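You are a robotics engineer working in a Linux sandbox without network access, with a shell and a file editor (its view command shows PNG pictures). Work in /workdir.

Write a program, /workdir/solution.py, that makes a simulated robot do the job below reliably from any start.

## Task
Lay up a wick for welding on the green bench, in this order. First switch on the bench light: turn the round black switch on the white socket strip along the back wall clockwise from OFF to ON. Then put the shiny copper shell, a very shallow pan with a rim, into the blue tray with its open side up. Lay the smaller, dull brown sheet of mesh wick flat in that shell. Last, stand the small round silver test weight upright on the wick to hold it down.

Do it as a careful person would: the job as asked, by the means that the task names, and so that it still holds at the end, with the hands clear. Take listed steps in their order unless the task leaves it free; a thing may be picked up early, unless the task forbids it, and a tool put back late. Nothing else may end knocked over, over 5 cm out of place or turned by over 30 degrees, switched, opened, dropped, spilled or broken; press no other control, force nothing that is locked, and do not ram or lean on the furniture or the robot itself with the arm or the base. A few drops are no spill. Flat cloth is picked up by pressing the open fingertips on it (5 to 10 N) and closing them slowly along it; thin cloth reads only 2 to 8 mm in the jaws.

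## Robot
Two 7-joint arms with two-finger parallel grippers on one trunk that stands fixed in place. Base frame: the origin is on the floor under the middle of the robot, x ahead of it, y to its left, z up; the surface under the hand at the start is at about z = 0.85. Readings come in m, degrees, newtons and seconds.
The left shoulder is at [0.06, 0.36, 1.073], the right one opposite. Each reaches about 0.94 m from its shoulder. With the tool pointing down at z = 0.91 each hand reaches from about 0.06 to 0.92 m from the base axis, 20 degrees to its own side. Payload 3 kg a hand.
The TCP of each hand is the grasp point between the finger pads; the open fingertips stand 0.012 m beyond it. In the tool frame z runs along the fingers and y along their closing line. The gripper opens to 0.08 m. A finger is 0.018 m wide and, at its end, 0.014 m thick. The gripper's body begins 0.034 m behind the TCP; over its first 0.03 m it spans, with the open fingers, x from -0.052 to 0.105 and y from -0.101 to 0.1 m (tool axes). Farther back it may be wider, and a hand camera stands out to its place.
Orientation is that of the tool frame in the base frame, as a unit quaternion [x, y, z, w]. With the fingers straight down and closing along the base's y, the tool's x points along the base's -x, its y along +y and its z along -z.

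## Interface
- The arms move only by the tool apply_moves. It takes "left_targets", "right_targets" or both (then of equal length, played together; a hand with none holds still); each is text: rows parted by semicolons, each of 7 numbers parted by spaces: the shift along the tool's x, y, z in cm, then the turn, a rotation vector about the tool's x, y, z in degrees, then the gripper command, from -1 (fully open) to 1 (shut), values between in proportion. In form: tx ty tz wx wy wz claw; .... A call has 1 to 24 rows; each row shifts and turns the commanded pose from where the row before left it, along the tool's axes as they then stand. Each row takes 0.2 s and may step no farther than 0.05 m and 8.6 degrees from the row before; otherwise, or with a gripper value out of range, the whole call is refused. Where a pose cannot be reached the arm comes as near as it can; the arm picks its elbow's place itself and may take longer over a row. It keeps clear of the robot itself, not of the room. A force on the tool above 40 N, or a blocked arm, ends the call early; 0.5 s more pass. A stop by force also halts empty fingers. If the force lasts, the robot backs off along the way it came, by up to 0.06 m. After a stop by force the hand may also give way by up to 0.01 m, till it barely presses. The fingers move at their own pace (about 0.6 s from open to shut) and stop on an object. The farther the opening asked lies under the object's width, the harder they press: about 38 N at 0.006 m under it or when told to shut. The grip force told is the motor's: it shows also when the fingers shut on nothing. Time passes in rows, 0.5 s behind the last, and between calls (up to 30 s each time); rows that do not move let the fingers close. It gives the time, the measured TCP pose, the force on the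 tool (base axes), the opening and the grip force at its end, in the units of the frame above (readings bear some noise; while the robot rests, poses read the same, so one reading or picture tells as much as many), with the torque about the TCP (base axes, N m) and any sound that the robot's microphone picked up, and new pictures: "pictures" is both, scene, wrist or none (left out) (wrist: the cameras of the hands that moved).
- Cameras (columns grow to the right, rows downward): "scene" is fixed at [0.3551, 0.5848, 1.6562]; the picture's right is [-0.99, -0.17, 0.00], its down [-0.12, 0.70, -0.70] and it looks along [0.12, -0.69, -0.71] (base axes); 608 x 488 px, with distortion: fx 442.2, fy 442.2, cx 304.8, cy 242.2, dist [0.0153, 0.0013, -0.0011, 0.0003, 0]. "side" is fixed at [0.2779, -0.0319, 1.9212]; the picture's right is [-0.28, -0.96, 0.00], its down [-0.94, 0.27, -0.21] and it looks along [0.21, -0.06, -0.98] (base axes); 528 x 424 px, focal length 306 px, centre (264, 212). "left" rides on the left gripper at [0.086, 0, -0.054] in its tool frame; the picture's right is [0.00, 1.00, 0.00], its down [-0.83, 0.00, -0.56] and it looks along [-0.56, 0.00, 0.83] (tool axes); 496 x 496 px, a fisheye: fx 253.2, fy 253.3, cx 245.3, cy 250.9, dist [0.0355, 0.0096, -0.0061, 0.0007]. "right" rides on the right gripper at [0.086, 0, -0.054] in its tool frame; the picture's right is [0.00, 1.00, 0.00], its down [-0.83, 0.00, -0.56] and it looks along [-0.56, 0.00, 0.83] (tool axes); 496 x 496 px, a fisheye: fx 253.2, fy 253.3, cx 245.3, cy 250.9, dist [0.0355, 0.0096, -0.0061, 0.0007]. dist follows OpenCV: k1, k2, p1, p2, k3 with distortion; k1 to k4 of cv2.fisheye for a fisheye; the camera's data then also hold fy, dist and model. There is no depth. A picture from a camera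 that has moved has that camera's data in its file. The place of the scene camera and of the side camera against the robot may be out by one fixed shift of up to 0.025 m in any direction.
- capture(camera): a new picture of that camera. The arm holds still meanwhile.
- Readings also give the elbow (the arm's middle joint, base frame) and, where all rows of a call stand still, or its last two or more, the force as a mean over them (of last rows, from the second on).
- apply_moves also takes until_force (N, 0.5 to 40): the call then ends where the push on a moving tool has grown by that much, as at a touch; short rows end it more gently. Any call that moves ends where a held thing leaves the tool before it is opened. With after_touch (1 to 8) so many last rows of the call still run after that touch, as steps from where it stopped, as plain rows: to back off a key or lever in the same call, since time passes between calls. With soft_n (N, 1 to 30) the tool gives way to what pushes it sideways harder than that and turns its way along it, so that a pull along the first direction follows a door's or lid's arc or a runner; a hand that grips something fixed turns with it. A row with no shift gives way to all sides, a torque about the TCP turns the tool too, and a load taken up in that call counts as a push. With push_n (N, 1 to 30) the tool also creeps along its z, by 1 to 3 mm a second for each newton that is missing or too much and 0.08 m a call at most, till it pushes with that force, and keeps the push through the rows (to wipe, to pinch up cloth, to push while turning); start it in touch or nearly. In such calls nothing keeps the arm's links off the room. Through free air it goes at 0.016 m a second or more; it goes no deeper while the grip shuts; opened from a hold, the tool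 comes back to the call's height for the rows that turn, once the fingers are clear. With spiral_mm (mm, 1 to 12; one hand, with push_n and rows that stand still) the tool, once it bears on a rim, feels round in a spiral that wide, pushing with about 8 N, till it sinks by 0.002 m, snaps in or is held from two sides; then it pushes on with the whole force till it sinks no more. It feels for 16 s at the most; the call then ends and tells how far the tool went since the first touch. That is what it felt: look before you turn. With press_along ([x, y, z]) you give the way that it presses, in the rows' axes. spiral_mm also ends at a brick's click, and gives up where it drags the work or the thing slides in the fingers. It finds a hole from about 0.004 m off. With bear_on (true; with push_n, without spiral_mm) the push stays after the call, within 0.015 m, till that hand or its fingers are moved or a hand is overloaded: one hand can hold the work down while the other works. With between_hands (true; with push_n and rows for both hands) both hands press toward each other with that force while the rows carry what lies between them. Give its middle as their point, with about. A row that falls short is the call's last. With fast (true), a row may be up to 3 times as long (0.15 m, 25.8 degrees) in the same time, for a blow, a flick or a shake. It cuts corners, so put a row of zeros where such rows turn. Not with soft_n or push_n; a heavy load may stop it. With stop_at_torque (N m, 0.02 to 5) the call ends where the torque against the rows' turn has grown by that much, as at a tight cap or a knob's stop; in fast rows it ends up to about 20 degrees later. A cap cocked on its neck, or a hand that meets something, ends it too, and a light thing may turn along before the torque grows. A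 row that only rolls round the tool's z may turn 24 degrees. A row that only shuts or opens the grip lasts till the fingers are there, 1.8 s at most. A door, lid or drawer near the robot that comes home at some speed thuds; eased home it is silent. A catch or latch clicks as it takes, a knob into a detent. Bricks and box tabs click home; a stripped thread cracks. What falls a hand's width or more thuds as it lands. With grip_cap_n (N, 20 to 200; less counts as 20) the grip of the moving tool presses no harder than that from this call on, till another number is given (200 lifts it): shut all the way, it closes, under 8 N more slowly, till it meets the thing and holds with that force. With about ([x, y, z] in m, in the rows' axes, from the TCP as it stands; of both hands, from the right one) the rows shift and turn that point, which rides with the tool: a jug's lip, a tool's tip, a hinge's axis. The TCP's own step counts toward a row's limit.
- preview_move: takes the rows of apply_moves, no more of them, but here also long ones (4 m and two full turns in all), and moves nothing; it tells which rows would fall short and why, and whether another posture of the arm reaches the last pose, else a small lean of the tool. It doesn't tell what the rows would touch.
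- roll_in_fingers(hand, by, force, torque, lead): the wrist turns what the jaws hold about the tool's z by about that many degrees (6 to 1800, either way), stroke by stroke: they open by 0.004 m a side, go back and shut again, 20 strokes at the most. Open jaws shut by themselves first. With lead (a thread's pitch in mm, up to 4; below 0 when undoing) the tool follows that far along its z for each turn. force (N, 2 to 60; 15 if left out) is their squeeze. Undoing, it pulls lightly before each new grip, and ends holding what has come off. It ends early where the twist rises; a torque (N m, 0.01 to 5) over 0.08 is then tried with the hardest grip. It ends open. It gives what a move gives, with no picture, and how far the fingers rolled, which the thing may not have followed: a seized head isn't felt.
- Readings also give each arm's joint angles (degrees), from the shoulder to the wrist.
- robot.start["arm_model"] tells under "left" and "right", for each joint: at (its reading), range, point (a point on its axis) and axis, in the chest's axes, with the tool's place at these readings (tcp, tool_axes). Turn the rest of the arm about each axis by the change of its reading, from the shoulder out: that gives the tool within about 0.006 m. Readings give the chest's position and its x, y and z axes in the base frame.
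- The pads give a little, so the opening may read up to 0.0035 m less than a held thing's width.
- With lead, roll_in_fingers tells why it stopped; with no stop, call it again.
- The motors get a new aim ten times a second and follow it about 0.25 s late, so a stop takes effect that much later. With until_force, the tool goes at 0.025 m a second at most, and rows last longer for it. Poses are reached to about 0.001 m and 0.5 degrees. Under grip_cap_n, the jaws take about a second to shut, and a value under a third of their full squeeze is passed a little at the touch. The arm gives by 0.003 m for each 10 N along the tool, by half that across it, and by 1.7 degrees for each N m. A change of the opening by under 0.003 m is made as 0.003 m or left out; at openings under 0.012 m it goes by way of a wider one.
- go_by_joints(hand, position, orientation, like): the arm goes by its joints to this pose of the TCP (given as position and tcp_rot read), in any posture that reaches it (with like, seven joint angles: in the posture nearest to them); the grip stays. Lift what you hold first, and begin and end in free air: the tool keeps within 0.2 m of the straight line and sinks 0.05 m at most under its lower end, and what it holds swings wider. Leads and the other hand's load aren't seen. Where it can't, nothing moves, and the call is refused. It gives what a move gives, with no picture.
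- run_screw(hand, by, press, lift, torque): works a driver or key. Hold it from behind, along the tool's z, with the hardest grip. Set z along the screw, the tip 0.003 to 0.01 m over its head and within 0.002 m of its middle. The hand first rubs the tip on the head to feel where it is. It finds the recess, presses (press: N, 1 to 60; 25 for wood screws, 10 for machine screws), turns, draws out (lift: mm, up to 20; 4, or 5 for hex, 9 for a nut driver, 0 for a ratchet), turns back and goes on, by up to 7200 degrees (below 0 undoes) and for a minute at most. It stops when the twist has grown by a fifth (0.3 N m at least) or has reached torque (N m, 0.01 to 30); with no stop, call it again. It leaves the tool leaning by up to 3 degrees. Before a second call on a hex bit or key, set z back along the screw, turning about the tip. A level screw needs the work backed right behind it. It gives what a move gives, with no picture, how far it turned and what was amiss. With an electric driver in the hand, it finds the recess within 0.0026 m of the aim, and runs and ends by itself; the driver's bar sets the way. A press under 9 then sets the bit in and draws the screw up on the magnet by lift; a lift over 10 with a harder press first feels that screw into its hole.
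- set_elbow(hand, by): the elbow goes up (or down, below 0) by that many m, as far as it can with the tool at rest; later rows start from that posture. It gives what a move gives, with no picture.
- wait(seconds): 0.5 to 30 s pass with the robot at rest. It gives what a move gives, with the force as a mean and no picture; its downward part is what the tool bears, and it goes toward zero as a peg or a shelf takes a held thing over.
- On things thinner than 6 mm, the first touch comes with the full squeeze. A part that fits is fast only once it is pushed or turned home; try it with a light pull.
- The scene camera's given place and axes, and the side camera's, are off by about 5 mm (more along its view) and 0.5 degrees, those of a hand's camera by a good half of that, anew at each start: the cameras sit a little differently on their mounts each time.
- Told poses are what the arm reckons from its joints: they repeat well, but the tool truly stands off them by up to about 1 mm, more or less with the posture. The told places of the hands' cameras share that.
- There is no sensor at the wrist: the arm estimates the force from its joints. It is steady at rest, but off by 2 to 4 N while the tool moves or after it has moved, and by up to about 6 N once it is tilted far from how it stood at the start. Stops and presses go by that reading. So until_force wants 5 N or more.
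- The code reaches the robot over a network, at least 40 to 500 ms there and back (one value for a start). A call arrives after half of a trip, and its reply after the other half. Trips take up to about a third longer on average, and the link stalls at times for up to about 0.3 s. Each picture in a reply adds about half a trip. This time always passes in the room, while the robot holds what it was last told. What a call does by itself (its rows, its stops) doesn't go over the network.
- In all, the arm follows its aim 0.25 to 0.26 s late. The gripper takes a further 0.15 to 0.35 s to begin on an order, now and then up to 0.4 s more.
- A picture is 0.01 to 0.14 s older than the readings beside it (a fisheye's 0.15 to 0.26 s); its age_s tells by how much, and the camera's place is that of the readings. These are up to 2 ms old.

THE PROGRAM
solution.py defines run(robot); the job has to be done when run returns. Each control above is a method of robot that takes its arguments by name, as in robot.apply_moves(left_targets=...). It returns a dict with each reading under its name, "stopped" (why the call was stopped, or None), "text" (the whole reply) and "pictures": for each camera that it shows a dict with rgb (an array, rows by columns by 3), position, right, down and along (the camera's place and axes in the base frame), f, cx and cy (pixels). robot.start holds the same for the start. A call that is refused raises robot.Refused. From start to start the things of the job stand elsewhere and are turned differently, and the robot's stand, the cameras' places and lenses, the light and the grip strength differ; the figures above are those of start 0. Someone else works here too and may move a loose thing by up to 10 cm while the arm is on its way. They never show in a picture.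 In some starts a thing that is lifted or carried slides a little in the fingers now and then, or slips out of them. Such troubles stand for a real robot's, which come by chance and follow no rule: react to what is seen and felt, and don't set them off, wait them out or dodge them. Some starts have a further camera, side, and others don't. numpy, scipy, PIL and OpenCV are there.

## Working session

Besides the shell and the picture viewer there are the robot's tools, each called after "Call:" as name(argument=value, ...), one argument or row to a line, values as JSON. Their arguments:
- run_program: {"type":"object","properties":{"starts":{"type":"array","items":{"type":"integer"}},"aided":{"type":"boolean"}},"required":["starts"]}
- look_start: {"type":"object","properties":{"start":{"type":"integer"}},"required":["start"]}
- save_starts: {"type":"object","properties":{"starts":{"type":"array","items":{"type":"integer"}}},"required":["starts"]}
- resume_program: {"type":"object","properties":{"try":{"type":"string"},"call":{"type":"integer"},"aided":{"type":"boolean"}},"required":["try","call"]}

Start 0 reads:
clock: 0.0
left_position: [0.4897, 0.1627, 1.192]
left_tcp_rot: [0.0, 1.0, 0.0, -0.001]
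left_ft_force: [0.0, 0.0, 0.0]
left_moment: [0.0, 0.0, 0.0]
left_gripper_width: 0.0799
left_gripper_force: 0.0
left_joint angles: [13.5, -16.2, 9.8, 118.1, 2.8, 78.0, 22.3]
left_elbow: [0.0469, 0.349, 1.399]
right_position: [0.4452, -0.2597, 1.2508]
right_tcp_rot: [-0.001, 1.0, -0.001, 0.0]
right_ft_force: [0.0, 0.0, 0.0]
right_moment: [0.0, 0.0, 0.0]
right_gripper_width: 0.0799
right_gripper_force: 0.1
right_joint angles: [5.6, -28.5, 6.7, 120.4, 3.1, 87.9, 11.4]
right_elbow: [-0.0192, -0.358, 1.3901]
chest position: [-0.0001, 0.0001, 1.0731]
chest axes: [[1.0, 0.0, 0.0], [0.0, 1.0, 0.0], [0.0, 0.0, 1.0]]
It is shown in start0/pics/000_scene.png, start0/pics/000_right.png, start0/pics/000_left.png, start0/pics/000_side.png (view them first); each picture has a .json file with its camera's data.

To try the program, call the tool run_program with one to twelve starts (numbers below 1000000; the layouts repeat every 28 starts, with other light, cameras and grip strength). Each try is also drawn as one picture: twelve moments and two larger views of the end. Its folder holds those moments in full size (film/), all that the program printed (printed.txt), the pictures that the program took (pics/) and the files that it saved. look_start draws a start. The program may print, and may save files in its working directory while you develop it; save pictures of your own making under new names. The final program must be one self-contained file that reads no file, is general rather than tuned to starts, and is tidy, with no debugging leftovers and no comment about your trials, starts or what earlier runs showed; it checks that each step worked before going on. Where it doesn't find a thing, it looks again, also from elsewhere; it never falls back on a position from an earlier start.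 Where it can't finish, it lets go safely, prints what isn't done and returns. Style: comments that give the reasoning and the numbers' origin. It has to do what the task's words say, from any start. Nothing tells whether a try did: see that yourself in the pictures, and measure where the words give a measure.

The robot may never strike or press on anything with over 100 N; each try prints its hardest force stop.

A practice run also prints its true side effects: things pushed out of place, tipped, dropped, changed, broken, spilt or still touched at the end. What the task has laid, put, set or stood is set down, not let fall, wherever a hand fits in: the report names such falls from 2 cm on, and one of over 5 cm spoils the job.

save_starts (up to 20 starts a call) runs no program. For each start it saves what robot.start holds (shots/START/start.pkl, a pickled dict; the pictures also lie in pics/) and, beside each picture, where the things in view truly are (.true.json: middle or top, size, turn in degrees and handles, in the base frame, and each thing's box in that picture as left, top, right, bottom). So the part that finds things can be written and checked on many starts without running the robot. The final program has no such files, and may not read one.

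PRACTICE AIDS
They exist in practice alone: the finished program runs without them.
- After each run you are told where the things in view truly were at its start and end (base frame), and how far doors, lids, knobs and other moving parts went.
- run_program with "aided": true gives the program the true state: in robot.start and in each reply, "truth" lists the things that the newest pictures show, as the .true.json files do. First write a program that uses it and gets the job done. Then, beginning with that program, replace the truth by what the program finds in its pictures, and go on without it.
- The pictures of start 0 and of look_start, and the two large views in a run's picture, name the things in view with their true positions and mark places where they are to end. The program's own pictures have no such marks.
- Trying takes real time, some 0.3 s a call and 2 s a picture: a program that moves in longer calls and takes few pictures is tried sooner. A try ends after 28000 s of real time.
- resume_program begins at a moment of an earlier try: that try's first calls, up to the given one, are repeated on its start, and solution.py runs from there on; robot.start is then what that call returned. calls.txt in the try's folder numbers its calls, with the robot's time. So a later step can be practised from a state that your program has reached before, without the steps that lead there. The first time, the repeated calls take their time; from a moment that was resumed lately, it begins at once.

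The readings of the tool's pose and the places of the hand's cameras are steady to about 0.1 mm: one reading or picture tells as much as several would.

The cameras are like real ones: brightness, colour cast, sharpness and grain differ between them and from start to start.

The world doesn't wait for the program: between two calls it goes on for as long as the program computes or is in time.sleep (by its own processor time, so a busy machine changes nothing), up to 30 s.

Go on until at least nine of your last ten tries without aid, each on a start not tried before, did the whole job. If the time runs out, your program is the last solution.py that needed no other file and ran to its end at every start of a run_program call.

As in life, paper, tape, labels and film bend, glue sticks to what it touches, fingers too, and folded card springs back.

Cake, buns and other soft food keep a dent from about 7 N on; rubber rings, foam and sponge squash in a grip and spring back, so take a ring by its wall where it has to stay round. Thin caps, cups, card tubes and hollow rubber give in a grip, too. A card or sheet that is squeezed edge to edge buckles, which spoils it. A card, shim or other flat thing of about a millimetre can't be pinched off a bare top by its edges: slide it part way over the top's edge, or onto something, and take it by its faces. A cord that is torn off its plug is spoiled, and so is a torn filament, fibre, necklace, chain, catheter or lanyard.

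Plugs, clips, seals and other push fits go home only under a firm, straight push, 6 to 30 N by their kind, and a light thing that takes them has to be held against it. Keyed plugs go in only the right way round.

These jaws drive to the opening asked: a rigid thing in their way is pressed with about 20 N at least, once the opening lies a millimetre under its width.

```bash
cd /workdir && ls -laR . | head -50 && for f in start0/pics/*.json; do echo $f; cat $f; echo; done; nproc; python3 -c "import cv2, numpy, scipy; print(cv2.__version__, numpy.__version__, scipy.__version__)"
```

```text
.:
total 16
drwxr-xr-x  4 agent agent 4096 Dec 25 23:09 .
drwxr-xr-x 22 root  root  4096 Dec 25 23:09 ..
drwxr-xr-x  2 agent agent 4096 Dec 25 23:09 pics
drwxr-xr-x  3 agent agent 4096 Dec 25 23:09 start0

./pics:
total 8
drwxr-xr-x 2 agent agent 4096 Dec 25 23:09 .
drwxr-xr-x 4 agent agent 4096 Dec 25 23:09 ..

./start0:
total 12
drwxr-xr-x 3 agent agent 4096 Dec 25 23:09 .
drwxr-xr-x 4 agent agent 4096 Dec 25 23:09 ..
drwxr-xr-x 2 agent agent 4096 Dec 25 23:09 pics

./start0/pics:
total 1376
drwxr-xr-x 2 agent agent   4096 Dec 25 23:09 .
drwxr-xr-x 3 agent agent   4096 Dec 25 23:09 ..
-rw-r--r-- 1 agent agent    269 Jan  1  1970 000_left.json
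-rw-r--r-- 1 agent agent 311154 Jan  1  1970 000_left.png
-rw-r--r-- 1 agent agent    270 Jan  1  1970 000_right.json
-rw-r--r-- 1 agent agent 306355 Jan  1  1970 000_right.png
-rw-r--r-- 1 agent agent    277 Jan  1  1970 000_scene.json
-rw-r--r-- 1 agent agent 391455 Jan  1  1970 000_scene.png
-rw-r--r-- 1 agent agent    199 Jan  1  1970 000_side.json
-rw-r--r-- 1 agent agent 368815 Jan  1  1970 000_side.png
start0/pics/000_left.json
{"position": [0.4031, 0.1618, 1.2459], "right": [-0.0, 1.0, 0.0011], "down": [0.8273, -0.0007, 0.5618], "along": [0.5618, 0.0009, -0.8273], "f": 253.2, "cx": 245.3, "cy": 250.9, "fy": 253.3, "dist": [0.0355, 0.0096, -0.0061, 0.0007], "model": "fisheye", "age_s": 0.214}
start0/pics/000_right.json
{"position": [0.3577, -0.2602, 1.3044], "right": [-0.001, 1.0, -0.0022], "down": [0.827, 0.002, 0.5621], "along": [0.5622, -0.0013, -0.827], "f": 253.2, "cx": 245.3, "cy": 250.9, "fy": 253.3, "dist": [0.0355, 0.0096, -0.0061, 0.0007], "model": "fisheye", "age_s": 0.178}
start0/pics/000_scene.json
{"position": [0.3551, 0.5848, 1.6562], "right": [-0.9859, -0.1674, 0.0], "down": [-0.1193, 0.7025, -0.7016], "along": [0.1175, -0.6917, -0.7125], "f": 442.2, "cx": 304.8, "cy": 242.2, "fy": 442.2, "dist": [0.0153, 0.0013, -0.0011, 0.0003, 0], "model": "radial", "age_s": 0.092}
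start0/pics/000_side.json
{"position": [0.2779, -0.0319, 1.9212], "right": [-0.2761, -0.9611, 0.0], "down": [-0.9386, 0.2696, -0.215], "along": [0.2067, -0.0594, -0.9766], "f": 305.8, "cx": 264.0, "cy": 212.0, "age_s": 0.084}
2
4.12.0 2.3.5 1.16.1
```

View /workdir/start0/pics/000_scene.png

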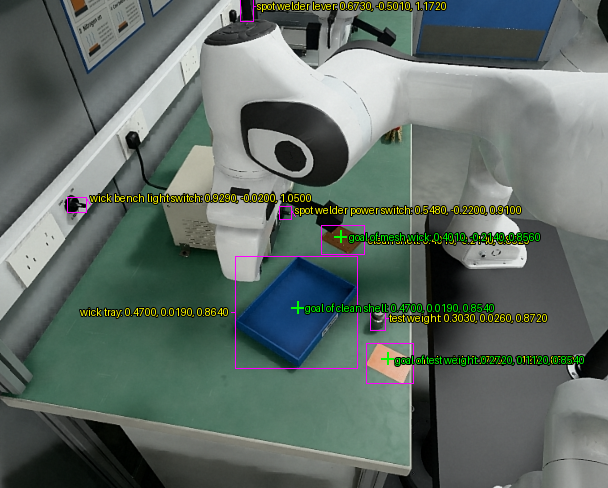

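View /workdir/start0/pics/000_side.png

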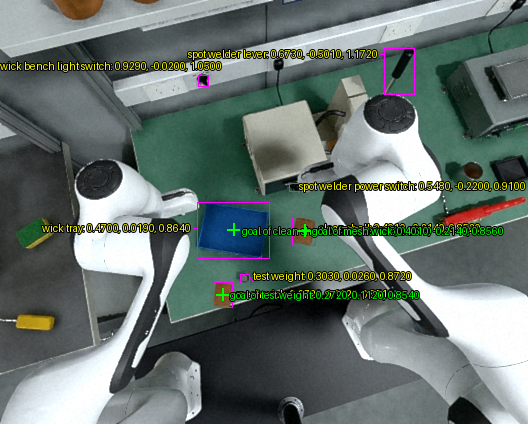

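View /workdir/start0/pics/000_left.png

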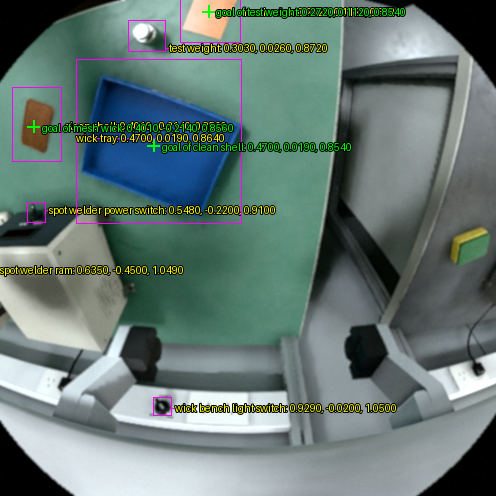

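View /workdir/start0/pics/000_right.png

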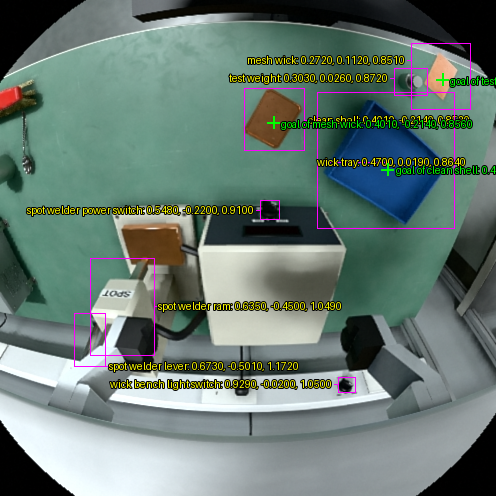

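Call:
save_starts(
  starts=[0,1,2,3,4,5,6,7,8,9,10,11,12,13,14,15,16,17,18,19],
)

```text
shots/0: start.pkl, pics/000_scene.true.json, pics/000_right.true.json, pics/000_left.true.json, pics/000_side.true.json
shots/1: start.pkl, pics/000_scene.true.json, pics/000_right.true.json, pics/000_left.true.json, pics/000_side.true.json
shots/2: start.pkl, pics/000_scene.true.json, pics/000_right.true.json, pics/000_left.true.json, pics/000_side.true.json
shots/3: start.pkl, pics/000_scene.true.json, pics/000_right.true.json, pics/000_left.true.json, pics/000_side.true.json
shots/4: start.pkl, pics/000_scene.true.json, pics/000_right.true.json, pics/000_left.true.json, pics/000_side.true.json
shots/5: start.pkl, pics/000_scene.true.json, pics/000_right.true.json, pics/000_left.true.json, pics/000_side.true.json
shots/6: start.pkl, pics/000_scene.true.json, pics/000_right.true.json, pics/000_left.true.json, pics/000_side.true.json
shots/7: start.pkl, pics/000_scene.true.json, pics/000_right.true.json, pics/000_left.true.json, pics/000_side.true.json
shots/8: start.pkl, pics/000_scene.true.json, pics/000_right.true.json, pics/000_left.true.json, pics/000_side.true.json
shots/9: start.pkl, pics/000_scene.true.json, pics/000_right.true.json, pics/000_left.true.json, pics/000_side.true.json
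shots/10: start.pkl, pics/000_scene.true.json, pics/000_right.true.json, pics/000_left.true.json, pics/000_side.true.json
shots/11: start.pkl, pics/000_scene.true.json, pics/000_right.true.json, pics/000_left.true.json, pics/000_side.true.json
shots/12: start.pkl, pics/000_scene.true.json, pics/000_right.true.json, pics/000_left.true.json, pics/000_side.true.json
shots/13: start.pkl, pics/000_scene.true.json, pics/000_right.true.json, pics/000_left.true.json, pics/000_side.true.json
shots/14: start.pkl, pics/000_scene.true.json, pics/000_right.true.json, pics/000_left.true.json, pics/000_side.true.json
shots/15: start.pkl, pics/000_scene.true.json, pics/000_right.true.json, pics/000_left.true.json, pics/000_side.true.json
shots/16: start.pkl, pics/000_scene.true.json, pics/000_right.true.json, pics/000_left.true.json, pics/000_side.true.json
shots/17: start.pkl, pics/000_scene.true.json, pics/000_right.true.json, pics/000_left.true.json, pics/000_side.true.json
shots/18: start.pkl, pics/000_scene.true.json, pics/000_right.true.json, pics/000_left.true.json, pics/000_side.true.json
shots/19: start.pkl, pics/000_scene.true.json, pics/000_right.true.json, pics/000_left.true.json, pics/000_side.true.json
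```

```bash
cd /workdir && ls shots/0 shots/0/pics; cat shots/0/pics/000_right.true.json; echo; cat shots/0/pics/000_scene.true.json; python3 -c "
import pickle
d=pickle.load(open('shots/0/start.pkl','rb'))
for k,v in d.items():
    if k=='pictures':
        for c,p in v.items(): print(c,{a:(b if a!='rgb' else b.shape) for a,b in p.items()})
    else: print(k,':',v)
"
```

```text
shots/0:
pics
start.pkl

shots/0/pics:
000_left.json
000_left.png
000_left.true.json
000_right.json
000_right.png
000_right.true.json
000_scene.json
000_scene.png
000_scene.true.json
000_side.json
000_side.png
000_side.true.json
{"time_s": 0.0, "things": [{"name": "wick bench light switch", "centre": [0.929, -0.02, 1.05], "handles": [[0.921, -0.02, 1.05]], "moves": "turns", "axis": [1.0, 0.0, 0.0], "pivot": [0.94, -0.02, 1.05], "now": 0.0, "shut_open": [0.0, 90.0], "box": [338, 377, 355, 392]}, {"name": "clean shell", "centre": [0.401, -0.214, 0.852], "size": [0.09, 0.07, 0.004], "yaw": 152.0, "tilt": 0, "foot_top_z": [0.85, 0.853], "box": [244, 88, 304, 150]}, {"name": "wick tray", "top": [0.47, 0.019, 0.854], "size": [0.208, 0.148], "yaw": -115.0}, {"name": "mesh wick", "centre": [0.272, 0.112, 0.851], "size": [0.076, 0.056, 0.001], "yaw": 158.0, "tilt": 0, "foot_top_z": [0.85, 0.851], "box": [411, 43, 470, 109]}, {"name": "test weight", "centre": [0.303, 0.026, 0.872], "size": [0.029, 0.029, 0.044], "yaw": -126.0, "tilt": 0, "foot_top_z": [0.85, 0.894], "box": [394, 68, 427, 95]}, {"name": "spot welder ram", "centre": [0.635, -0.45, 1.049], "moves": "slides", "axis": [0.0, 0.0, -1.0], "now": -0.0, "shut_open": [0.0, 0.04], "box": [90, 258, 154, 355]}, {"name": "spot welder lever", "centre": [0.673, -0.501, 1.172], "handles": [[0.68, -0.502, 1.26]], "moves": "turns", "axis": [0.0, -1.0, 0.0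], "pivot": [0.665, -0.5, 1.06], "now": -0.0, "shut_open": [0.0, 75.0], "box": [74, 313, 105, 366]}, {"name": "spot welder power switch", "centre": [0.548, -0.22, 0.91], "handles": [[0.54, -0.22, 0.91]], "moves": "turns", "axis": [1.0, 0.0, 0.0], "pivot": [0.559, -0.22, 0.91], "now": 0.0, "shut_open": [0.0, 90.0], "box": [260, 200, 279, 219]}, {"name": "wick tray", "centre": [0.47, 0.019, 0.864], "size": [0.22, 0.16, 0.028], "yaw": -115.0, "tilt": 0, "foot_top_z": [0.85, 0.878], "box": [317, 92, 454, 228]}]}
{"time_s": 0.0, "things": [{"name": "wick bench light switch", "centre": [0.929, -0.02, 1.05], "handles": [[0.921, -0.02, 1.05]], "moves": "turns", "axis": [1.0, 0.0, 0.0], "pivot": [0.94, -0.02, 1.05], "now": 0.0, "shut_open": [0.0, 90.0], "box": [67, 197, 86, 212]}, {"name": "clean shell", "centre": [0.401, -0.214, 0.852], "size": [0.09, 0.07, 0.004], "yaw": 152.0, "tilt": 0, "foot_top_z": [0.85, 0.853], "box": [321, 225, 364, 254]}, {"name": "wick tray", "top": [0.47, 0.019, 0.854], "size": [0.208, 0.148], "yaw": -115.0}, {"name": "mesh wick", "centre": [0.272, 0.112, 0.851], "size": [0.076, 0.056, 0.001], "yaw": 158.0, "tilt": 0, "foot_top_z": [0.85, 0.851], "box": [366, 343, 413, 383]}, {"name": "test weight", "centre": [0.303, 0.026, 0.872], "size": [0.029, 0.029, 0.044], "yaw": -126.0, "tilt": 0, "foot_top_z": [0.85, 0.894], "box": [370, 307, 385, 330]}, {"name": "spot welder ram", "centre": [0.635, -0.45, 1.049], "moves": "slides", "axis": [0.0, 0.0, -1.0], "now": -0.0, "shut_open": [0.0, 0.04]}, {"name": "spot welder lever", "centre": [0.673, -0.501, 1.172], "handles": [[0.68, -0.502, 1.26]], "moves": "turns", "axis": [0.0, -1.0, 0.0], "pivot": [0.665, -0.5, 1.06], "now": -0.0, "shut_open": [0.0, 75.0], "box": [240, -4, 253, 21]}, {"name": "spot welder power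 switch", "centre": [0.548, -0.22, 0.91], "handles": [[0.54, -0.22, 0.91]], "moves": "turns", "axis": [1.0, 0.0, 0.0], "pivot": [0.559, -0.22, 0.91], "now": 0.0, "shut_open": [0.0, 90.0], "box": [279, 206, 291, 219]}, {"name": "wick tray", "centre": [0.47, 0.019, 0.864], "size": [0.22, 0.16, 0.028], "yaw": -115.0, "tilt": 0, "foot_top_z": [0.85, 0.878], "box": [235, 256, 357, 368]}]}stopped : None
text : clock: 0.0
left_position: [0.4897, 0.1627, 1.192]
left_tcp_rot: [0.0, 1.0, 0.0, -0.001]
left_ft_force: [0.0, 0.0, 0.0]
left_moment: [0.0, 0.0, 0.0]
left_gripper_width: 0.0799
left_gripper_force: 0.0
left_joint angles: [13.5, -16.2, 9.8, 118.1, 2.8, 78.0, 22.3]
left_elbow: [0.0469, 0.349, 1.399]
right_position: [0.4452, -0.2597, 1.2508]
right_tcp_rot: [-0.001, 1.0, -0.001, 0.0]
right_ft_force: [0.0, 0.0, 0.0]
right_moment: [0.0, 0.0, 0.0]
right_gripper_width: 0.0799
right_gripper_force: 0.1
right_joint angles: [5.6, -28.5, 6.7, 120.4, 3.1, 87.9, 11.4]
right_elbow: [-0.0192, -0.358, 1.3901]
chest position: [-0.0001, 0.0001, 1.0731]
chest axes: [[1.0, 0.0, 0.0], [0.0, 1.0, 0.0], [0.0, 0.0, 1.0]]
clock : 0.0
left_position : [0.4897, 0.1627, 1.192]
left_tcp_rot : [0.0, 1.0, 0.0, -0.001]
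left_ft_force : [0.0, 0.0, 0.0]
left_moment : [0.0, 0.0, 0.0]
left_gripper_width : 0.0799
left_gripper_force : 0.0
left_joint angles : [13.5, -16.2, 9.8, 118.1, 2.8, 78.0, 22.3]
left_elbow : [0.0469, 0.349, 1.399]
right_position : [0.4452, -0.2597, 1.2508]
right_tcp_rot : [-0.001, 1.0, -0.001, 0.0]
right_ft_force : [0.0, 0.0, 0.0]
right_moment : [0.0, 0.0, 0.0]
right_gripper_width : 0.0799
right_gripper_force : 0.1
right_joint angles : [5.6, -28.5, 6.7, 120.4, 3.1, 87.9, 11.4]
right_elbow : [-0.0192, -0.358, 1.3901]
chest position : [-0.0001, 0.0001, 1.0731]
chest axes : [[1.0, 0.0, 0.0], [0.0, 1.0, 0.0], [0.0, 0.0, 1.0]]
scene {'position': array([0.3551, 0.5848, 1.6562]), 'right': array([-0.9859, -0.1674,  0.    ]), 'down': array([-0.1193,  0.7025, -0.7016]), 'along': array([ 0.1175, -0.6917, -0.7125]), 'f': 442.2, 'cx': 304.8, 'cy': 242.2, 'fy': 442.2, 'dist': array([ 0.0153,  0.0013, -0.0011,  0.0003,  0.    ]), 'model': 'radial', 'age_s': 0.092, 'rgb': (488, 608, 3)}
right {'position': array([ 0.3577, -0.2602,  1.3044]), 'right': array([-0.001 ,  1.    , -0.0022]), 'down': array([0.827 , 0.002 , 0.5621]), 'along': array([ 0.5622, -0.0013, -0.827 ]), 'f': 253.2, 'cx': 245.3, 'cy': 250.9, 'fy': 253.3, 'dist': array([ 0.0355,  0.0096, -0.0061,  0.0007]), 'model': 'fisheye', 'age_s': 0.178, 'rgb': (496, 496, 3)}
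left {'position': array([0.4031, 0.1618, 1.2459]), 'right': array([-0.    ,  1.    ,  0.0011]), 'down': array([ 8.273e-01, -7.000e-04,  5.618e-01]), 'along': array([ 0.5618,  0.0009, -0.8273]), 'f': 253.2, 'cx': 245.3, 'cy': 250.9, 'fy': 253.3, 'dist': array([ 0.0355,  0.0096, -0.0061,  0.0007]), 'model': 'fisheye', 'age_s': 0.214, 'rgb': (496, 496, 3)}
side {'position': array([ 0.2779, -0.0319,  1.9212]), 'right': array([-0.2761, -0.9611,  0.    ]), 'down': array([-0.9386,  0.2696, -0.215 ]), 'along': array([ 0.2067, -0.0594, -0.9766]), 'f': 305.8, 'cx': 264.0, 'cy': 212.0, 'age_s': 0.084, 'rgb': (424, 528, 3)}
arm_model : {'left': {'at': [13.53, -16.23, 9.77, 118.13, 2.78, 77.96, 22.34], 'range': [[-164.0, 164.0], [-99.0, 99.0], [-164.0, 164.0], [6.0, 174.0], [-164.0, 164.0], [-33.0, 179.0], [-209.0, 119.0]], 'point': [[0.06, 0.36, 0.0], [0.06, 0.36, 0.0], [-0.0259, 0.3807, 0.3034], [0.0467, 0.3488, 0.3261], [0.4085, 0.1959, 0.3262], [0.4085, 0.1959, 0.3262], [0.4898, 0.1625, 0.2191]], 'axis': [[0.0, 0.0, -1.0], [0.2339, 0.9723, 0.0], [0.2718, -0.0654, -0.9601], [0.3889, 0.9201, 0.0474], [-0.9045, 0.3714, 0.2097], [0.3799, 0.925, 0.0], [0.001, -0.0004, 1.0]], 'slides': [False, False, False, False, False, False, False], 'tcp': [0.4897, 0.1625, 0.1191], 'tool_axes': [[-1.0, -0.0002, 0.001], [-0.0002, 1.0, 0.0004], [-0.001, 0.0004, -1.0]]}, 'right': {'at': [5.64, -28.48, 6.72, 120.43, 3.07, 87.95, 11.38], 'range': [[-164.0, 164.0], [-99.0, 99.0], [-164.0, 164.0], [6.0, 174.0], [-164.0, 164.0], [-33.0, 179.0], [-209.0, 119.0]], 'point': [[0.06, -0.36, 0.0], [0.06, -0.36, 0.0], [-0.0899, -0.3748, 0.2778], [-0.0192, -0.3581, 0.3168], [0.359, -0.2769, 0.385], [0.359, -0.2769, 0.385], [0.4452, -0.2597, 0.2779]], 'axis': [[0.0, 0.0, 1.0], [-0.0982, 0.9952, 0.0], [-0.4745, -0.0468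, 0.879], [-0.1999, 0.9782, -0.0558], [0.9795, 0.1981, -0.0368], [-0.1983, 0.9801, -0.0023], [-0.0006, -0.0024, -1.0]], 'slides': [False, False, False, False, False, False, False], 'tcp': [0.4451, -0.26, 0.1779], 'tool_axes': [[-1.0, -0.001, 0.0006], [-0.001, 1.0, -0.0024], [-0.0006, -0.0024, -1.0]]}}
```

Call:
save_starts(
  starts=[20,21,22,23,24,25,26,27,28,29,30,31,32,33,34,35,36,37,38,39],
)

```text
shots/20: start.pkl, pics/000_scene.true.json, pics/000_right.true.json, pics/000_left.true.json, pics/000_side.true.json
shots/21: start.pkl, pics/000_scene.true.json, pics/000_right.true.json, pics/000_left.true.json, pics/000_side.true.json
shots/22: start.pkl, pics/000_scene.true.json, pics/000_right.true.json, pics/000_left.true.json, pics/000_side.true.json
shots/23: start.pkl, pics/000_scene.true.json, pics/000_right.true.json, pics/000_left.true.json, pics/000_side.true.json
shots/24: start.pkl, pics/000_scene.true.json, pics/000_right.true.json, pics/000_left.true.json, pics/000_side.true.json
shots/25: start.pkl, pics/000_scene.true.json, pics/000_right.true.json, pics/000_left.true.json, pics/000_side.true.json
shots/26: start.pkl, pics/000_scene.true.json, pics/000_right.true.json, pics/000_left.true.json, pics/000_side.true.json
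shots/27: start.pkl, pics/000_scene.true.json, pics/000_right.true.json, pics/000_left.true.json, pics/000_side.true.json
shots/28: start.pkl, pics/000_scene.true.json, pics/000_right.true.json, pics/000_left.true.json, pics/000_side.true.json
shots/29: start.pkl, pics/000_scene.true.json, pics/000_right.true.json, pics/000_left.true.json, pics/000_side.true.json
shots/30: start.pkl, pics/000_scene.true.json, pics/000_right.true.json, pics/000_left.true.json, pics/000_side.true.json
shots/31: start.pkl, pics/000_scene.true.json, pics/000_right.true.json, pics/000_left.true.json, pics/000_side.true.json
shots/32: start.pkl, pics/000_scene.true.json, pics/000_right.true.json, pics/000_left.true.json, pics/000_side.true.json
shots/33: start.pkl, pics/000_scene.true.json, pics/000_right.true.json, pics/000_left.true.json, pics/000_side.true.json
shots/34: start.pkl, pics/000_scene.true.json, pics/000_right.true.json, pics/000_left.true.json, pics/000_side.true.json
shots/35: start.pkl, pics/000_scene.true.json, pics/000_right.true.json, pics/000_left.true.json, pics/000_side.true.json
shots/36: start.pkl, pics/000_scene.true.json, pics/000_right.true.json, pics/000_left.true.json, pics/000_side.true.json
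shots/37: start.pkl, pics/000_scene.true.json, pics/000_right.true.json, pics/000_left.true.json, pics/000_side.true.json
shots/38: start.pkl, pics/000_scene.true.json, pics/000_right.true.json, pics/000_left.true.json, pics/000_side.true.json
shots/39: start.pkl, pics/000_scene.true.json, pics/000_right.true.json, pics/000_left.true.json, pics/000_side.true.json
```

```bash
cd /workdir && mkdir -p dev && cat > dev/summ.py <<'E'
import json,pickle,glob
def truth(s):
    T={}
    for f in glob.glob(f'shots/{s}/pics/*.true.json'):
        for t in json.load(open(f))['things']:
            k=t['name']+('_top' if 'top' in t else '')
            T.setdefault(k,t)
    return T
if __name__=='__main__':
  names=set()
  for s in range(40):
    T=truth(s); names|=set(T)
    d=pickle.load(open(f'shots/{s}/start.pkl','rb'))
    def f(n):
        t=T.get(n)
        if not t: return '---'
        return f"{t['centre']} y{t.get('yaw','')} t{t.get('tilt','')}"
    print(s,'SW',T.get('wick bench light switch',{}).get('centre'),T.get('wick bench light switch',{}).get('axis'),'SH',f('clean shell'),'WK',f('mesh wick'),'WT',f('test weight'),'TR',f('wick tray'),list(d['pictures']).count('side'))
  print(names)
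  for s in range(40):
    T=truth(s)
    d=pickle.load(open(f'shots/{s}/start.pkl','rb'))
    print(s,[T.get(n,{}).get('size') for n in ['clean shell','mesh wick','test weight','wick tray']],T.get('spot welder power switch',{}).get('centre'),d['left_position'],d['right_position'],d['pictures']['scene']['position'],d['chest position'])
E
python3 dev/summ.py
```

```text
0 SW [0.929, -0.02, 1.05] [1.0, 0.0, 0.0] SH [0.401, -0.214, 0.852] y152.0 t0 WK [0.272, 0.112, 0.851] y158.0 t0 WT [0.303, 0.026, 0.872] y-126.0 t0 TR [0.47, 0.019, 0.864] y-115.0 t0 1
1 SW [0.929, -0.02, 1.05] [1.0, 0.0, 0.0] SH [0.302, -0.047, 0.852] y-10.0 t0 WK [0.315, -0.151, 0.851] y-42.0 t0 WT [0.257, 0.145, 0.872] y-120.0 t0 TR [0.457, -0.005, 0.864] y95.0 t0 1
2 SW [0.929, 0.03, 1.05] [1.0, 0.0, 0.0] SH [0.4, -0.141, 0.852] y-108.0 t0 WK [0.436, -0.006, 0.851] y-177.0 t0 WT [0.291, 0.099, 0.872] y86.0 t0 TR [0.496, 0.205, 0.864] y44.0 t0 1
3 SW [0.929, 0.03, 1.05] [1.0, 0.0, 0.0] SH [0.272, -0.128, 0.852] y-73.0 t0 WK [0.398, 0.278, 0.851] y-86.0 t0 WT [0.266, 0.095, 0.872] y-140.0 t0 TR --- 1
4 SW [0.929, 0.03, 1.05] [1.0, 0.0, 0.0] SH [0.427, -0.253, 0.852] y73.0 t0 WK [0.28, 0.131, 0.851] y-72.0 t0 WT [0.473, 0.249, 0.872] y20.0 t0 TR [0.501, 0.073, 0.864] y-65.0 t0 1
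5 SW [0.929, -0.02, 1.05] [1.0, 0.0, 0.0] SH [0.316, -0.227, 0.852] y-1.0 t0 WK [0.351, 0.144, 0.851] y-178.0 t0 WT [0.324, 0.22, 0.872] y-94.0 t0 TR [0.502, 0.122, 0.864] y-108.0 t0 1
6 SW [0.929, -0.07, 1.05] [1.0, 0.0, 0.0] SH [0.413, -0.42, 0.852] y-160.0 t0 WK [0.424, -0.189, 0.851] y-129.0 t0 WT [0.339, 0.199, 0.872] y-168.0 t0 TR [0.509, 0.025, 0.864] y2.0 t0 1
7 SW [0.979, -0.07, 1.05] [1.0, 0.0, 0.0] SH [0.337, -0.393, 0.852] y-81.0 t0 WK [0.432, -0.089, 0.851] y0.0 t0 WT [0.507, -0.038, 0.872] y-17.0 t0 TR [0.544, 0.139, 0.864] y-148.0 t0 1
8 SW [0.929, -0.02, 1.05] [1.0, 0.0, 0.0] SH [0.394, -0.194, 0.852] y-79.0 t0 WK [0.317, 0.062, 0.851] y161.0 t0 WT [0.263, -0.019, 0.872] y-31.0 t0 TR [0.475, -0.008, 0.864] y-103.0 t0 1
9 SW [0.929, -0.02, 1.05] [1.0, 0.0, 0.0] SH [0.402, -0.258, 0.852] y33.0 t0 WK [0.343, -0.062, 0.851] y-24.0 t0 WT [0.272, 0.122, 0.872] y145.0 t0 TR [0.493, 0.143, 0.864] y-71.0 t0 1
10 SW [0.929, 0.03, 1.05] [1.0, 0.0, 0.0] SH [0.5, -0.188, 0.852] y-108.0 t0 WK [0.349, -0.101, 0.851] y-47.0 t0 WT [0.402, 0.266, 0.872] y114.0 t0 TR [0.504, 0.062, 0.864] y-95.0 t0 1
11 SW [0.929, -0.02, 1.05] [1.0, 0.0, 0.0] SH [0.445, -0.198, 0.852] y-95.0 t0 WK [0.266, -0.158, 0.851] y174.0 t0 WT [0.357, -0.026, 0.872] y-123.0 t0 TR [0.433, 0.182, 0.864] y29.0 t0 1
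12 SW [0.929, -0.02, 1.05] [1.0, 0.0, 0.0] SH [0.48, -0.335, 0.852] y21.0 t0 WK [0.472, -0.077, 0.851] y-110.0 t0 WT [0.302, 0.179, 0.872] y-161.0 t0 TR [0.459, 0.101, 0.864] y92.0 t0 1
13 SW [0.929, -0.07, 1.05] [1.0, 0.0, 0.0] SH [0.431, -0.046, 0.852] y-173.0 t0 WK [0.409, -0.184, 0.851] y-103.0 t0 WT [0.497, 0.023, 0.872] y18.0 t0 TR [0.489, 0.166, 0.864] y89.0 t0 1
14 SW [0.929, -0.07, 1.05] [1.0, 0.0, 0.0] SH [0.463, -0.381, 0.852] y10.0 t0 WK [0.285, -0.134, 0.851] y90.0 t0 WT [0.434, -0.07, 0.872] y177.0 t0 TR [0.465, 0.123, 0.864] y-106.0 t0 1
15 SW [0.929, -0.02, 1.05] [1.0, 0.0, 0.0] SH [0.277, -0.155, 0.852] y100.0 t0 WK [0.329, -0.054, 0.851] y44.0 t0 WT [0.323, 0.024, 0.872] y168.0 t0 TR [0.487, 0.16, 0.864] y167.0 t0 1
16 SW [0.929, -0.02, 1.05] [1.0, 0.0, 0.0] SH [0.434, -0.219, 0.852] y-64.0 t0 WK [0.271, 0.063, 0.851] y60.0 t0 WT [0.321, 0.2, 0.872] y84.0 t0 TR [0.44, 0.011, 0.864] y108.0 t0 1
17 SW [0.929, -0.02, 1.05] [1.0, 0.0, 0.0] SH [0.423, -0.336, 0.852] y-178.0 t0 WK [0.366, -0.106, 0.851] y-7.0 t0 WT [0.242, -0.04, 0.872] y173.0 t0 TR [0.454, 0.216, 0.864] y-168.0 t0 1
18 SW [0.929, -0.07, 1.05] [1.0, 0.0, 0.0] SH [0.342, -0.387, 0.852] y-129.0 t0 WK [0.357, -0.218, 0.851] y-98.0 t0 WT [0.304, 0.139, 0.872] y173.0 t0 TR [0.469, 0.029, 0.864] y115.0 t0 1
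19 SW [0.929, -0.07, 1.05] [1.0, 0.0, 0.0] SH [0.439, -0.323, 0.852] y14.0 t0 WK [0.321, 0.04, 0.851] y14.0 t0 WT [0.298, 0.17, 0.872] y-73.0 t0 TR --- 1
20 SW [0.929, -0.07, 1.05] [1.0, 0.0, 0.0] SH [0.343, -0.42, 0.852] y67.0 t0 WK [0.324, -0.175, 0.851] y134.0 t0 WT [0.391, 0.186, 0.872] y91.0 t0 TR [0.5, -0.049, 0.865] y-80.0 t1 1
21 SW [0.979, -0.07, 1.05] [1.0, 0.0, 0.0] SH [0.517, -0.286, 0.852] y-127.0 t0 WK [0.313, -0.05, 0.851] y-61.0 t0 WT [0.324, 0.075, 0.872] y168.0 t0 TR --- 1
22 SW [0.929, -0.02, 1.05] [1.0, 0.0, 0.0] SH [0.314, -0.087, 0.852] y-90.0 t0 WK [0.474, 0.199, 0.851] y-152.0 t0 WT [0.358, 0.213, 0.872] y-43.0 t0 TR --- 1
23 SW [0.929, -0.02, 1.05] [1.0, 0.0, 0.0] SH [0.313, -0.322, 0.852] y-139.0 t0 WK [0.273, -0.03, 0.851] y-147.0 t0 WT [0.335, 0.096, 0.872] y-141.0 t0 TR --- 1
24 SW [0.929, -0.02, 1.05] [1.0, 0.0, 0.0] SH [0.444, -0.19, 0.852] y107.0 t0 WK [0.301, 0.012, 0.851] y-58.0 t0 WT [0.277, 0.156, 0.872] y105.0 t0 TR [0.509, 0.147, 0.864] y92.0 t0 1
25 SW [0.929, 0.03, 1.05] [1.0, 0.0, 0.0] SH [0.416, -0.172, 0.852] y177.0 t0 WK [0.264, 0.271, 0.851] y-42.0 t0 WT [0.469, 0.293, 0.872] y-76.0 t0 TR [0.384, 0.094, 0.864] y18.0 t0 1
26 SW [0.929, 0.03, 1.05] [1.0, 0.0, 0.0] SH [0.33, -0.317, 0.852] y74.0 t0 WK [0.274, -0.016, 0.851] y-61.0 t0 WT [0.382, 0.239, 0.872] y97.0 t0 TR [0.472, -0.136, 0.864] y-86.0 t0 1
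27 SW [0.929, -0.07, 1.05] [1.0, 0.0, 0.0] SH [0.45, -0.178, 0.852] y164.0 t0 WK [0.302, -0.112, 0.851] y46.0 t0 WT [0.338, 0.105, 0.872] y-3.0 t0 TR [0.507, 0.16, 0.864] y158.0 t0 1
28 SW [0.929, -0.02, 1.05] [1.0, 0.0, 0.0] SH [0.401, -0.214, 0.852] y152.0 t0 WK [0.272, 0.112, 0.851] y159.0 t0 WT [0.303, 0.026, 0.872] y-126.0 t0 TR [0.47, 0.019, 0.864] y-115.0 t0 1
29 SW [0.929, -0.02, 1.05] [1.0, 0.0, 0.0] SH [0.302, -0.047, 0.852] y-10.0 t0 WK [0.315, -0.151, 0.851] y-42.0 t0 WT [0.257, 0.145, 0.872] y-120.0 t0 TR --- 1
30 SW [0.929, 0.03, 1.05] [1.0, 0.0, 0.0] SH [0.4, -0.141, 0.852] y-108.0 t0 WK [0.436, -0.006, 0.851] y-177.0 t0 WT [0.291, 0.099, 0.872] y86.0 t0 TR [0.496, 0.205, 0.864] y44.0 t0 1
31 SW [0.929, 0.03, 1.05] [1.0, 0.0, 0.0] SH [0.272, -0.128, 0.852] y-73.0 t0 WK [0.398, 0.278, 0.851] y-86.0 t0 WT [0.266, 0.095, 0.872] y-140.0 t0 TR [0.505, 0.053, 0.864] y-169.0 t0 1
32 SW [0.929, 0.03, 1.05] [1.0, 0.0, 0.0] SH [0.427, -0.253, 0.852] y72.0 t0 WK [0.28, 0.131, 0.851] y-72.0 t0 WT [0.473, 0.249, 0.872] y20.0 t0 TR [0.501, 0.073, 0.864] y-65.0 t0 1
33 SW [0.929, -0.02, 1.05] [1.0, 0.0, 0.0] SH [0.316, -0.227, 0.852] y-1.0 t0 WK [0.351, 0.144, 0.851] y-178.0 t0 WT [0.324, 0.22, 0.872] y-94.0 t0 TR [0.502, 0.122, 0.864] y-108.0 t0 1
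34 SW [0.929, -0.07, 1.05] [1.0, 0.0, 0.0] SH [0.413, -0.42, 0.852] y-160.0 t0 WK [0.424, -0.189, 0.851] y-129.0 t0 WT [0.339, 0.199, 0.872] y-168.0 t0 TR [0.509, 0.025, 0.864] y2.0 t0 1
35 SW [0.979, -0.07, 1.05] [1.0, 0.0, 0.0] SH [0.337, -0.393, 0.852] y-81.0 t0 WK [0.432, -0.089, 0.851] y0.0 t0 WT [0.507, -0.038, 0.872] y-17.0 t0 TR [0.544, 0.139, 0.864] y-148.0 t0 1
36 SW [0.929, -0.02, 1.05] [1.0, 0.0, 0.0] SH [0.394, -0.194, 0.852] y-79.0 t0 WK [0.317, 0.062, 0.851] y161.0 t0 WT [0.263, -0.019, 0.872] y-31.0 t0 TR --- 1
37 SW [0.929, -0.02, 1.05] [1.0, 0.0, 0.0] SH [0.402, -0.258, 0.852] y33.0 t0 WK [0.343, -0.062, 0.851] y-24.0 t0 WT [0.272, 0.122, 0.872] y145.0 t0 TR [0.493, 0.143, 0.864] y-71.0 t0 1
38 SW [0.929, 0.03, 1.05] [1.0, 0.0, 0.0] SH [0.5, -0.188, 0.852] y-108.0 t0 WK [0.349, -0.101, 0.851] y-47.0 t0 WT [0.402, 0.266, 0.872] y114.0 t0 TR --- 1
39 SW [0.929, -0.02, 1.05] [1.0, 0.0, 0.0] SH [0.445, -0.198, 0.852] y-95.0 t0 WK [0.266, -0.158, 0.851] y174.0 t0 WT [0.357, -0.026, 0.872] y-123.0 t0 TR [0.433, 0.182, 0.864] y29.0 t0 1
{'wick tray', 'spot welder power switch', 'mesh roll', 'powder can', 'spot welder ram', 'wick bench light switch', 'clean shell', 'mesh wick', 'test weight', 'spot welder lever', 'wick tray_top'}
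0 [[0.09, 0.07, 0.004], [0.076, 0.056, 0.001], [0.029, 0.029, 0.044], [0.22, 0.16, 0.028]] [0.548, -0.22, 0.91] [0.4897, 0.1627, 1.192] [0.4452, -0.2597, 1.2508] [0.3551 0.5848 1.6562] [-0.0001, 0.0001, 1.0731]
1 [[0.09, 0.07, 0.004], [0.076, 0.056, 0.001], [0.029, 0.029, 0.044], [0.22, 0.16, 0.028]] [0.548, -0.22, 0.91] [0.5098, 0.2089, 1.2768] [0.5708, -0.2627, 1.197] [0.4344 1.0028 1.8198] [-0.0, -0.0, 1.0731]
2 [[0.09, 0.07, 0.004], [0.076, 0.056, 0.001], [0.029, 0.029, 0.044], [0.22, 0.16, 0.028]] [0.548, -0.17, 0.91] [0.4514, 0.2596, 1.2525] [0.5147, -0.2222, 1.2747] [0.1279 0.7319 2.0257] [0.0001, 0.0001, 1.0732]
3 [[0.09, 0.07, 0.004], [0.076, 0.056, 0.001], [0.029, 0.029, 0.044], None] [0.548, -0.17, 0.91] [0.5821, 0.3037, 1.2455] [0.532, -0.1464, 1.2821] [0.7384 0.7647 1.6248] [-0.0, 0.0001, 1.0729]
4 [[0.09, 0.07, 0.004], [0.076, 0.056, 0.001], [0.029, 0.029, 0.044], [0.22, 0.16, 0.028]] [0.548, -0.17, 0.91] [0.48, 0.2779, 1.2135] [0.5812, -0.1419, 1.2603] [0.2755 0.6528 1.5739] [-0.0001, -0.0002, 1.0728]
5 [[0.09, 0.07, 0.004], [0.076, 0.056, 0.001], [0.029, 0.029, 0.044], [0.22, 0.16, 0.028]] [0.548, -0.22, 0.91] [0.575, 0.2598, 1.2548] [0.5817, -0.2439, 1.2118] [0.3042 0.9409 1.9011] [-0.0002, -0.0001, 1.073]
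6 [[0.09, 0.07, 0.004], [0.076, 0.056, 0.001], [0.029, 0.029, 0.044], [0.22, 0.16, 0.028]] [0.548, -0.27, 0.91] [0.5295, 0.1214, 1.2506] [0.5309, -0.2631, 1.1946] [0.381 0.663 1.647] [0.0, -0.0, 1.073]
7 [[0.09, 0.07, 0.004], [0.076, 0.056, 0.001], [0.029, 0.029, 0.044], [0.22, 0.16, 0.028]] [0.598, -0.27, 0.91] [0.6414, 0.1869, 1.2114] [0.5365, -0.2752, 1.1992] [ 0.1429 -0.8075  1.5402] [-0.0002, 0.0001, 1.0729]
8 [[0.09, 0.07, 0.004], [0.076, 0.056, 0.001], [0.029, 0.029, 0.044], [0.22, 0.16, 0.028]] [0.548, -0.22, 0.91] [0.5235, 0.1458, 1.2677] [0.5265, -0.2402, 1.1909] [0.3948 0.5936 1.6802] [-0.0001, 0.0, 1.0731]
9 [[0.09, 0.07, 0.004], [0.076, 0.056, 0.001], [0.029, 0.029, 0.044], [0.22, 0.16, 0.028]] [0.548, -0.22, 0.91] [0.6593, 0.2317, 1.2215] [0.5816, -0.254, 1.1958] [0.5929 0.7    1.6063] [0.0, -0.0001, 1.073]
10 [[0.09, 0.07, 0.004], [0.076, 0.056, 0.001], [0.029, 0.029, 0.044], [0.22, 0.16, 0.028]] [0.548, -0.17, 0.91] [0.5639, 0.217, 1.1907] [0.6611, -0.2163, 1.2094] [0.3729 0.6458 1.6755] [-0.0002, -0.0001, 1.073]
11 [[0.09, 0.07, 0.004], [0.076, 0.056, 0.001], [0.029, 0.029, 0.044], [0.22, 0.16, 0.028]] [0.548, -0.22, 0.91] [0.6164, 0.1742, 1.1894] [0.4668, -0.2769, 1.2333] [ 0.296  -0.6044  1.6056] [-0.0002, 0.0001, 1.073]
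12 [[0.09, 0.07, 0.004], [0.076, 0.056, 0.001], [0.029, 0.029, 0.044], [0.22, 0.16, 0.028]] [0.548, -0.22, 0.91] [0.5444, 0.2338, 1.2292] [0.5004, -0.2534, 1.2681] [ 0.2314 -0.6303  1.787 ] [-0.0, -0.0001, 1.0731]
13 [[0.09, 0.07, 0.004], [0.076, 0.056, 0.001], [0.029, 0.029, 0.044], [0.22, 0.16, 0.028]] [0.548, -0.27, 0.91] [0.467, 0.1306, 1.2462] [0.5422, -0.2303, 1.1951] [0.4577 1.327  1.9395] [0.0001, 0.0, 1.073]
14 [[0.09, 0.07, 0.004], [0.076, 0.056, 0.001], [0.029, 0.029, 0.044], [0.22, 0.16, 0.028]] [0.548, -0.27, 0.91] [0.5966, 0.1726, 1.242] [0.4641, -0.3636, 1.237] [0.5075 0.5692 1.6351] [-0.0, -0.0001, 1.073]
15 [[0.09, 0.07, 0.004], [0.076, 0.056, 0.001], [0.029, 0.029, 0.044], [0.22, 0.16, 0.028]] [0.548, -0.22, 0.91] [0.6079, 0.2657, 1.2145] [0.563, -0.1901, 1.2774] [0.5503 0.6964 1.6874] [0.0001, -0.0, 1.0731]
16 [[0.09, 0.07, 0.004], [0.076, 0.056, 0.001], [0.029, 0.029, 0.044], [0.22, 0.16, 0.028]] [0.548, -0.22, 0.91] [0.5039, 0.1768, 1.2032] [0.5038, -0.2554, 1.2262] [0.4178 0.68   1.6422] [0.0, 0.0001, 1.0729]
17 [[0.09, 0.07, 0.004], [0.076, 0.056, 0.001], [0.029, 0.029, 0.044], [0.22, 0.16, 0.028]] [0.548, -0.22, 0.91] [0.6255, 0.1626, 1.2327] [0.574, -0.3178, 1.2343] [0.4884 0.5798 1.728 ] [-0.0, 0.0002, 1.0729]
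18 [[0.09, 0.07, 0.004], [0.076, 0.056, 0.001], [0.029, 0.029, 0.044], [0.22, 0.16, 0.028]] [0.548, -0.27, 0.91] [0.5836, 0.1308, 1.2665] [0.5173, -0.279, 1.2257] [ 0.4759 -0.8288  1.736 ] [-0.0001, 0.0001, 1.0729]
19 [[0.09, 0.07, 0.004], [0.076, 0.056, 0.001], [0.029, 0.029, 0.044], None] [0.548, -0.27, 0.91] [0.6027, 0.2213, 1.2641] [0.5198, -0.2772, 1.2463] [0.5337 0.7227 1.5664] [0.0, -0.0, 1.073]
20 [[0.09, 0.07, 0.004], [0.076, 0.056, 0.001], [0.029, 0.029, 0.044], [0.22, 0.16, 0.028]] [0.548, -0.27, 0.91] [0.5816, 0.0898, 1.2049] [0.5106, -0.2852, 1.1949] [0.4089 0.4107 1.8404] [-0.0002, -0.0, 1.0729]
21 [[0.09, 0.07, 0.004], [0.076, 0.056, 0.001], [0.029, 0.029, 0.044], None] [0.598, -0.27, 0.91] [0.4597, 0.1549, 1.2515] [0.5486, -0.4064, 1.2357] [0.2069 0.5682 1.6137] [-0.0001, 0.0001, 1.073]
22 [[0.09, 0.07, 0.004], [0.076, 0.056, 0.001], [0.029, 0.029, 0.044], None] [0.548, -0.22, 0.91] [0.4865, 0.1859, 1.2714] [0.604, -0.2703, 1.2723] [ 0.2952 -0.7291  1.5271] [0.0001, 0.0001, 1.0731]
23 [[0.09, 0.07, 0.004], [0.076, 0.056, 0.001], [0.029, 0.029, 0.044], None] [0.548, -0.22, 0.91] [0.514, 0.2044, 1.2886] [0.574, -0.356, 1.1986] [ 0.3448 -1.1366  1.739 ] [-0.0001, 0.0, 1.073]
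24 [[0.09, 0.07, 0.004], [0.076, 0.056, 0.001], [0.029, 0.029, 0.044], [0.22, 0.16, 0.028]] [0.548, -0.22, 0.91] [0.5179, 0.2699, 1.2821] [0.5985, -0.2957, 1.2142] [0.8228 1.0376 2.3066] [-0.0001, -0.0, 1.0729]
25 [[0.09, 0.07, 0.004], [0.076, 0.056, 0.001], [0.029, 0.029, 0.044], [0.22, 0.16, 0.028]] [0.548, -0.17, 0.91] [0.5166, 0.3218, 1.1855] [0.5402, -0.1013, 1.2822] [ 0.5824 -0.6621  1.591 ] [0.0002, 0.0001, 1.0729]
26 [[0.09, 0.07, 0.004], [0.076, 0.056, 0.001], [0.029, 0.029, 0.044], [0.22, 0.16, 0.028]] [0.548, -0.17, 0.91] [0.6547, 0.2308, 1.2269] [0.5067, -0.2375, 1.1869] [ 0.2408 -0.625   1.738 ] [0.0001, -0.0001, 1.0729]
27 [[0.09, 0.07, 0.004], [0.076, 0.056, 0.001], [0.029, 0.029, 0.044], [0.22, 0.16, 0.028]] [0.548, -0.27, 0.91] [0.5742, 0.1837, 1.2097] [0.4569, -0.2763, 1.2764] [ 0.6463 -0.6911  1.5811] [0.0, 0.0001, 1.0731]
28 [[0.09, 0.07, 0.004], [0.076, 0.056, 0.001], [0.029, 0.029, 0.044], [0.22, 0.16, 0.028]] [0.548, -0.22, 0.91] [0.622, 0.1842, 1.2025] [0.6041, -0.3397, 1.185] [0.2866 1.1733 2.097 ] [-0.0001, 0.0001, 1.073]
29 [[0.09, 0.07, 0.004], [0.076, 0.056, 0.001], [0.029, 0.029, 0.044], None] [0.548, -0.22, 0.91] [0.5326, 0.1982, 1.2794] [0.613, -0.3359, 1.2179] [0.5835 0.7205 1.568 ] [0.0001, 0.0, 1.073]
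30 [[0.09, 0.07, 0.004], [0.076, 0.056, 0.001], [0.029, 0.029, 0.044], [0.22, 0.16, 0.028]] [0.548, -0.17, 0.91] [0.599, 0.3487, 1.2644] [0.4524, -0.1756, 1.2697] [ 0.3466 -0.5847  1.6233] [0.0, 0.0001, 1.0731]
31 [[0.09, 0.07, 0.004], [0.076, 0.056, 0.001], [0.029, 0.029, 0.044], [0.22, 0.16, 0.028]] [0.548, -0.17, 0.91] [0.5746, 0.3808, 1.2279] [0.4743, -0.1012, 1.2771] [0.4894 0.8034 1.6989] [-0.0, 0.0001, 1.0729]
32 [[0.09, 0.07, 0.004], [0.076, 0.056, 0.001], [0.029, 0.029, 0.044], [0.22, 0.16, 0.028]] [0.548, -0.17, 0.91] [0.5525, 0.2992, 1.2278] [0.5231, -0.1457, 1.2472] [ 0.3915 -0.7357  1.5441] [0.0, -0.0, 1.0731]
33 [[0.09, 0.07, 0.004], [0.076, 0.056, 0.001], [0.029, 0.029, 0.044], [0.22, 0.16, 0.028]] [0.548, -0.22, 0.91] [0.618, 0.2842, 1.2031] [0.57, -0.2161, 1.273] [0.656  0.717  1.6499] [-0.0001, 0.0001, 1.0731]
34 [[0.09, 0.07, 0.004], [0.076, 0.056, 0.001], [0.029, 0.029, 0.044], [0.22, 0.16, 0.028]] [0.548, -0.27, 0.91] [0.4665, 0.1344, 1.2903] [0.5038, -0.2665, 1.278] [ 0.2512 -0.6455  1.8487] [-0.0001, 0.0001, 1.073]
35 [[0.09, 0.07, 0.004], [0.076, 0.056, 0.001], [0.029, 0.029, 0.044], [0.22, 0.16, 0.028]] [0.598, -0.27, 0.91] [0.4688, 0.1252, 1.2566] [0.5248, -0.3035, 1.1893] [0.6437 0.6688 1.6121] [0.0, 0.0, 1.0729]
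36 [[0.09, 0.07, 0.004], [0.076, 0.056, 0.001], [0.029, 0.029, 0.044], None] [0.548, -0.22, 0.91] [0.5148, 0.1735, 1.2865] [0.5935, -0.325, 1.2802] [0.29   0.5362 1.6953] [-0.0001, 0.0002, 1.0729]
37 [[0.09, 0.07, 0.004], [0.076, 0.056, 0.001], [0.029, 0.029, 0.044], [0.22, 0.16, 0.028]] [0.548, -0.22, 0.91] [0.4737, 0.2146, 1.2837] [0.5714, -0.2363, 1.1931] [0.2216 0.6453 1.6294] [0.0001, -0.0001, 1.0729]
38 [[0.09, 0.07, 0.004], [0.076, 0.056, 0.001], [0.029, 0.029, 0.044], None] [0.548, -0.17, 0.91] [0.5912, 0.2881, 1.2377] [0.5348, -0.2652, 1.2819] [0.1875 1.2338 2.1055] [0.0001, -0.0, 1.0731]
39 [[0.09, 0.07, 0.004], [0.076, 0.056, 0.001], [0.029, 0.029, 0.044], [0.22, 0.16, 0.028]] [0.548, -0.22, 0.91] [0.4942, 0.1676, 1.23] [0.5239, -0.2394, 1.2276] [0.6672 0.7154 1.5348] [0.0001, -0.0002, 1.073]
```

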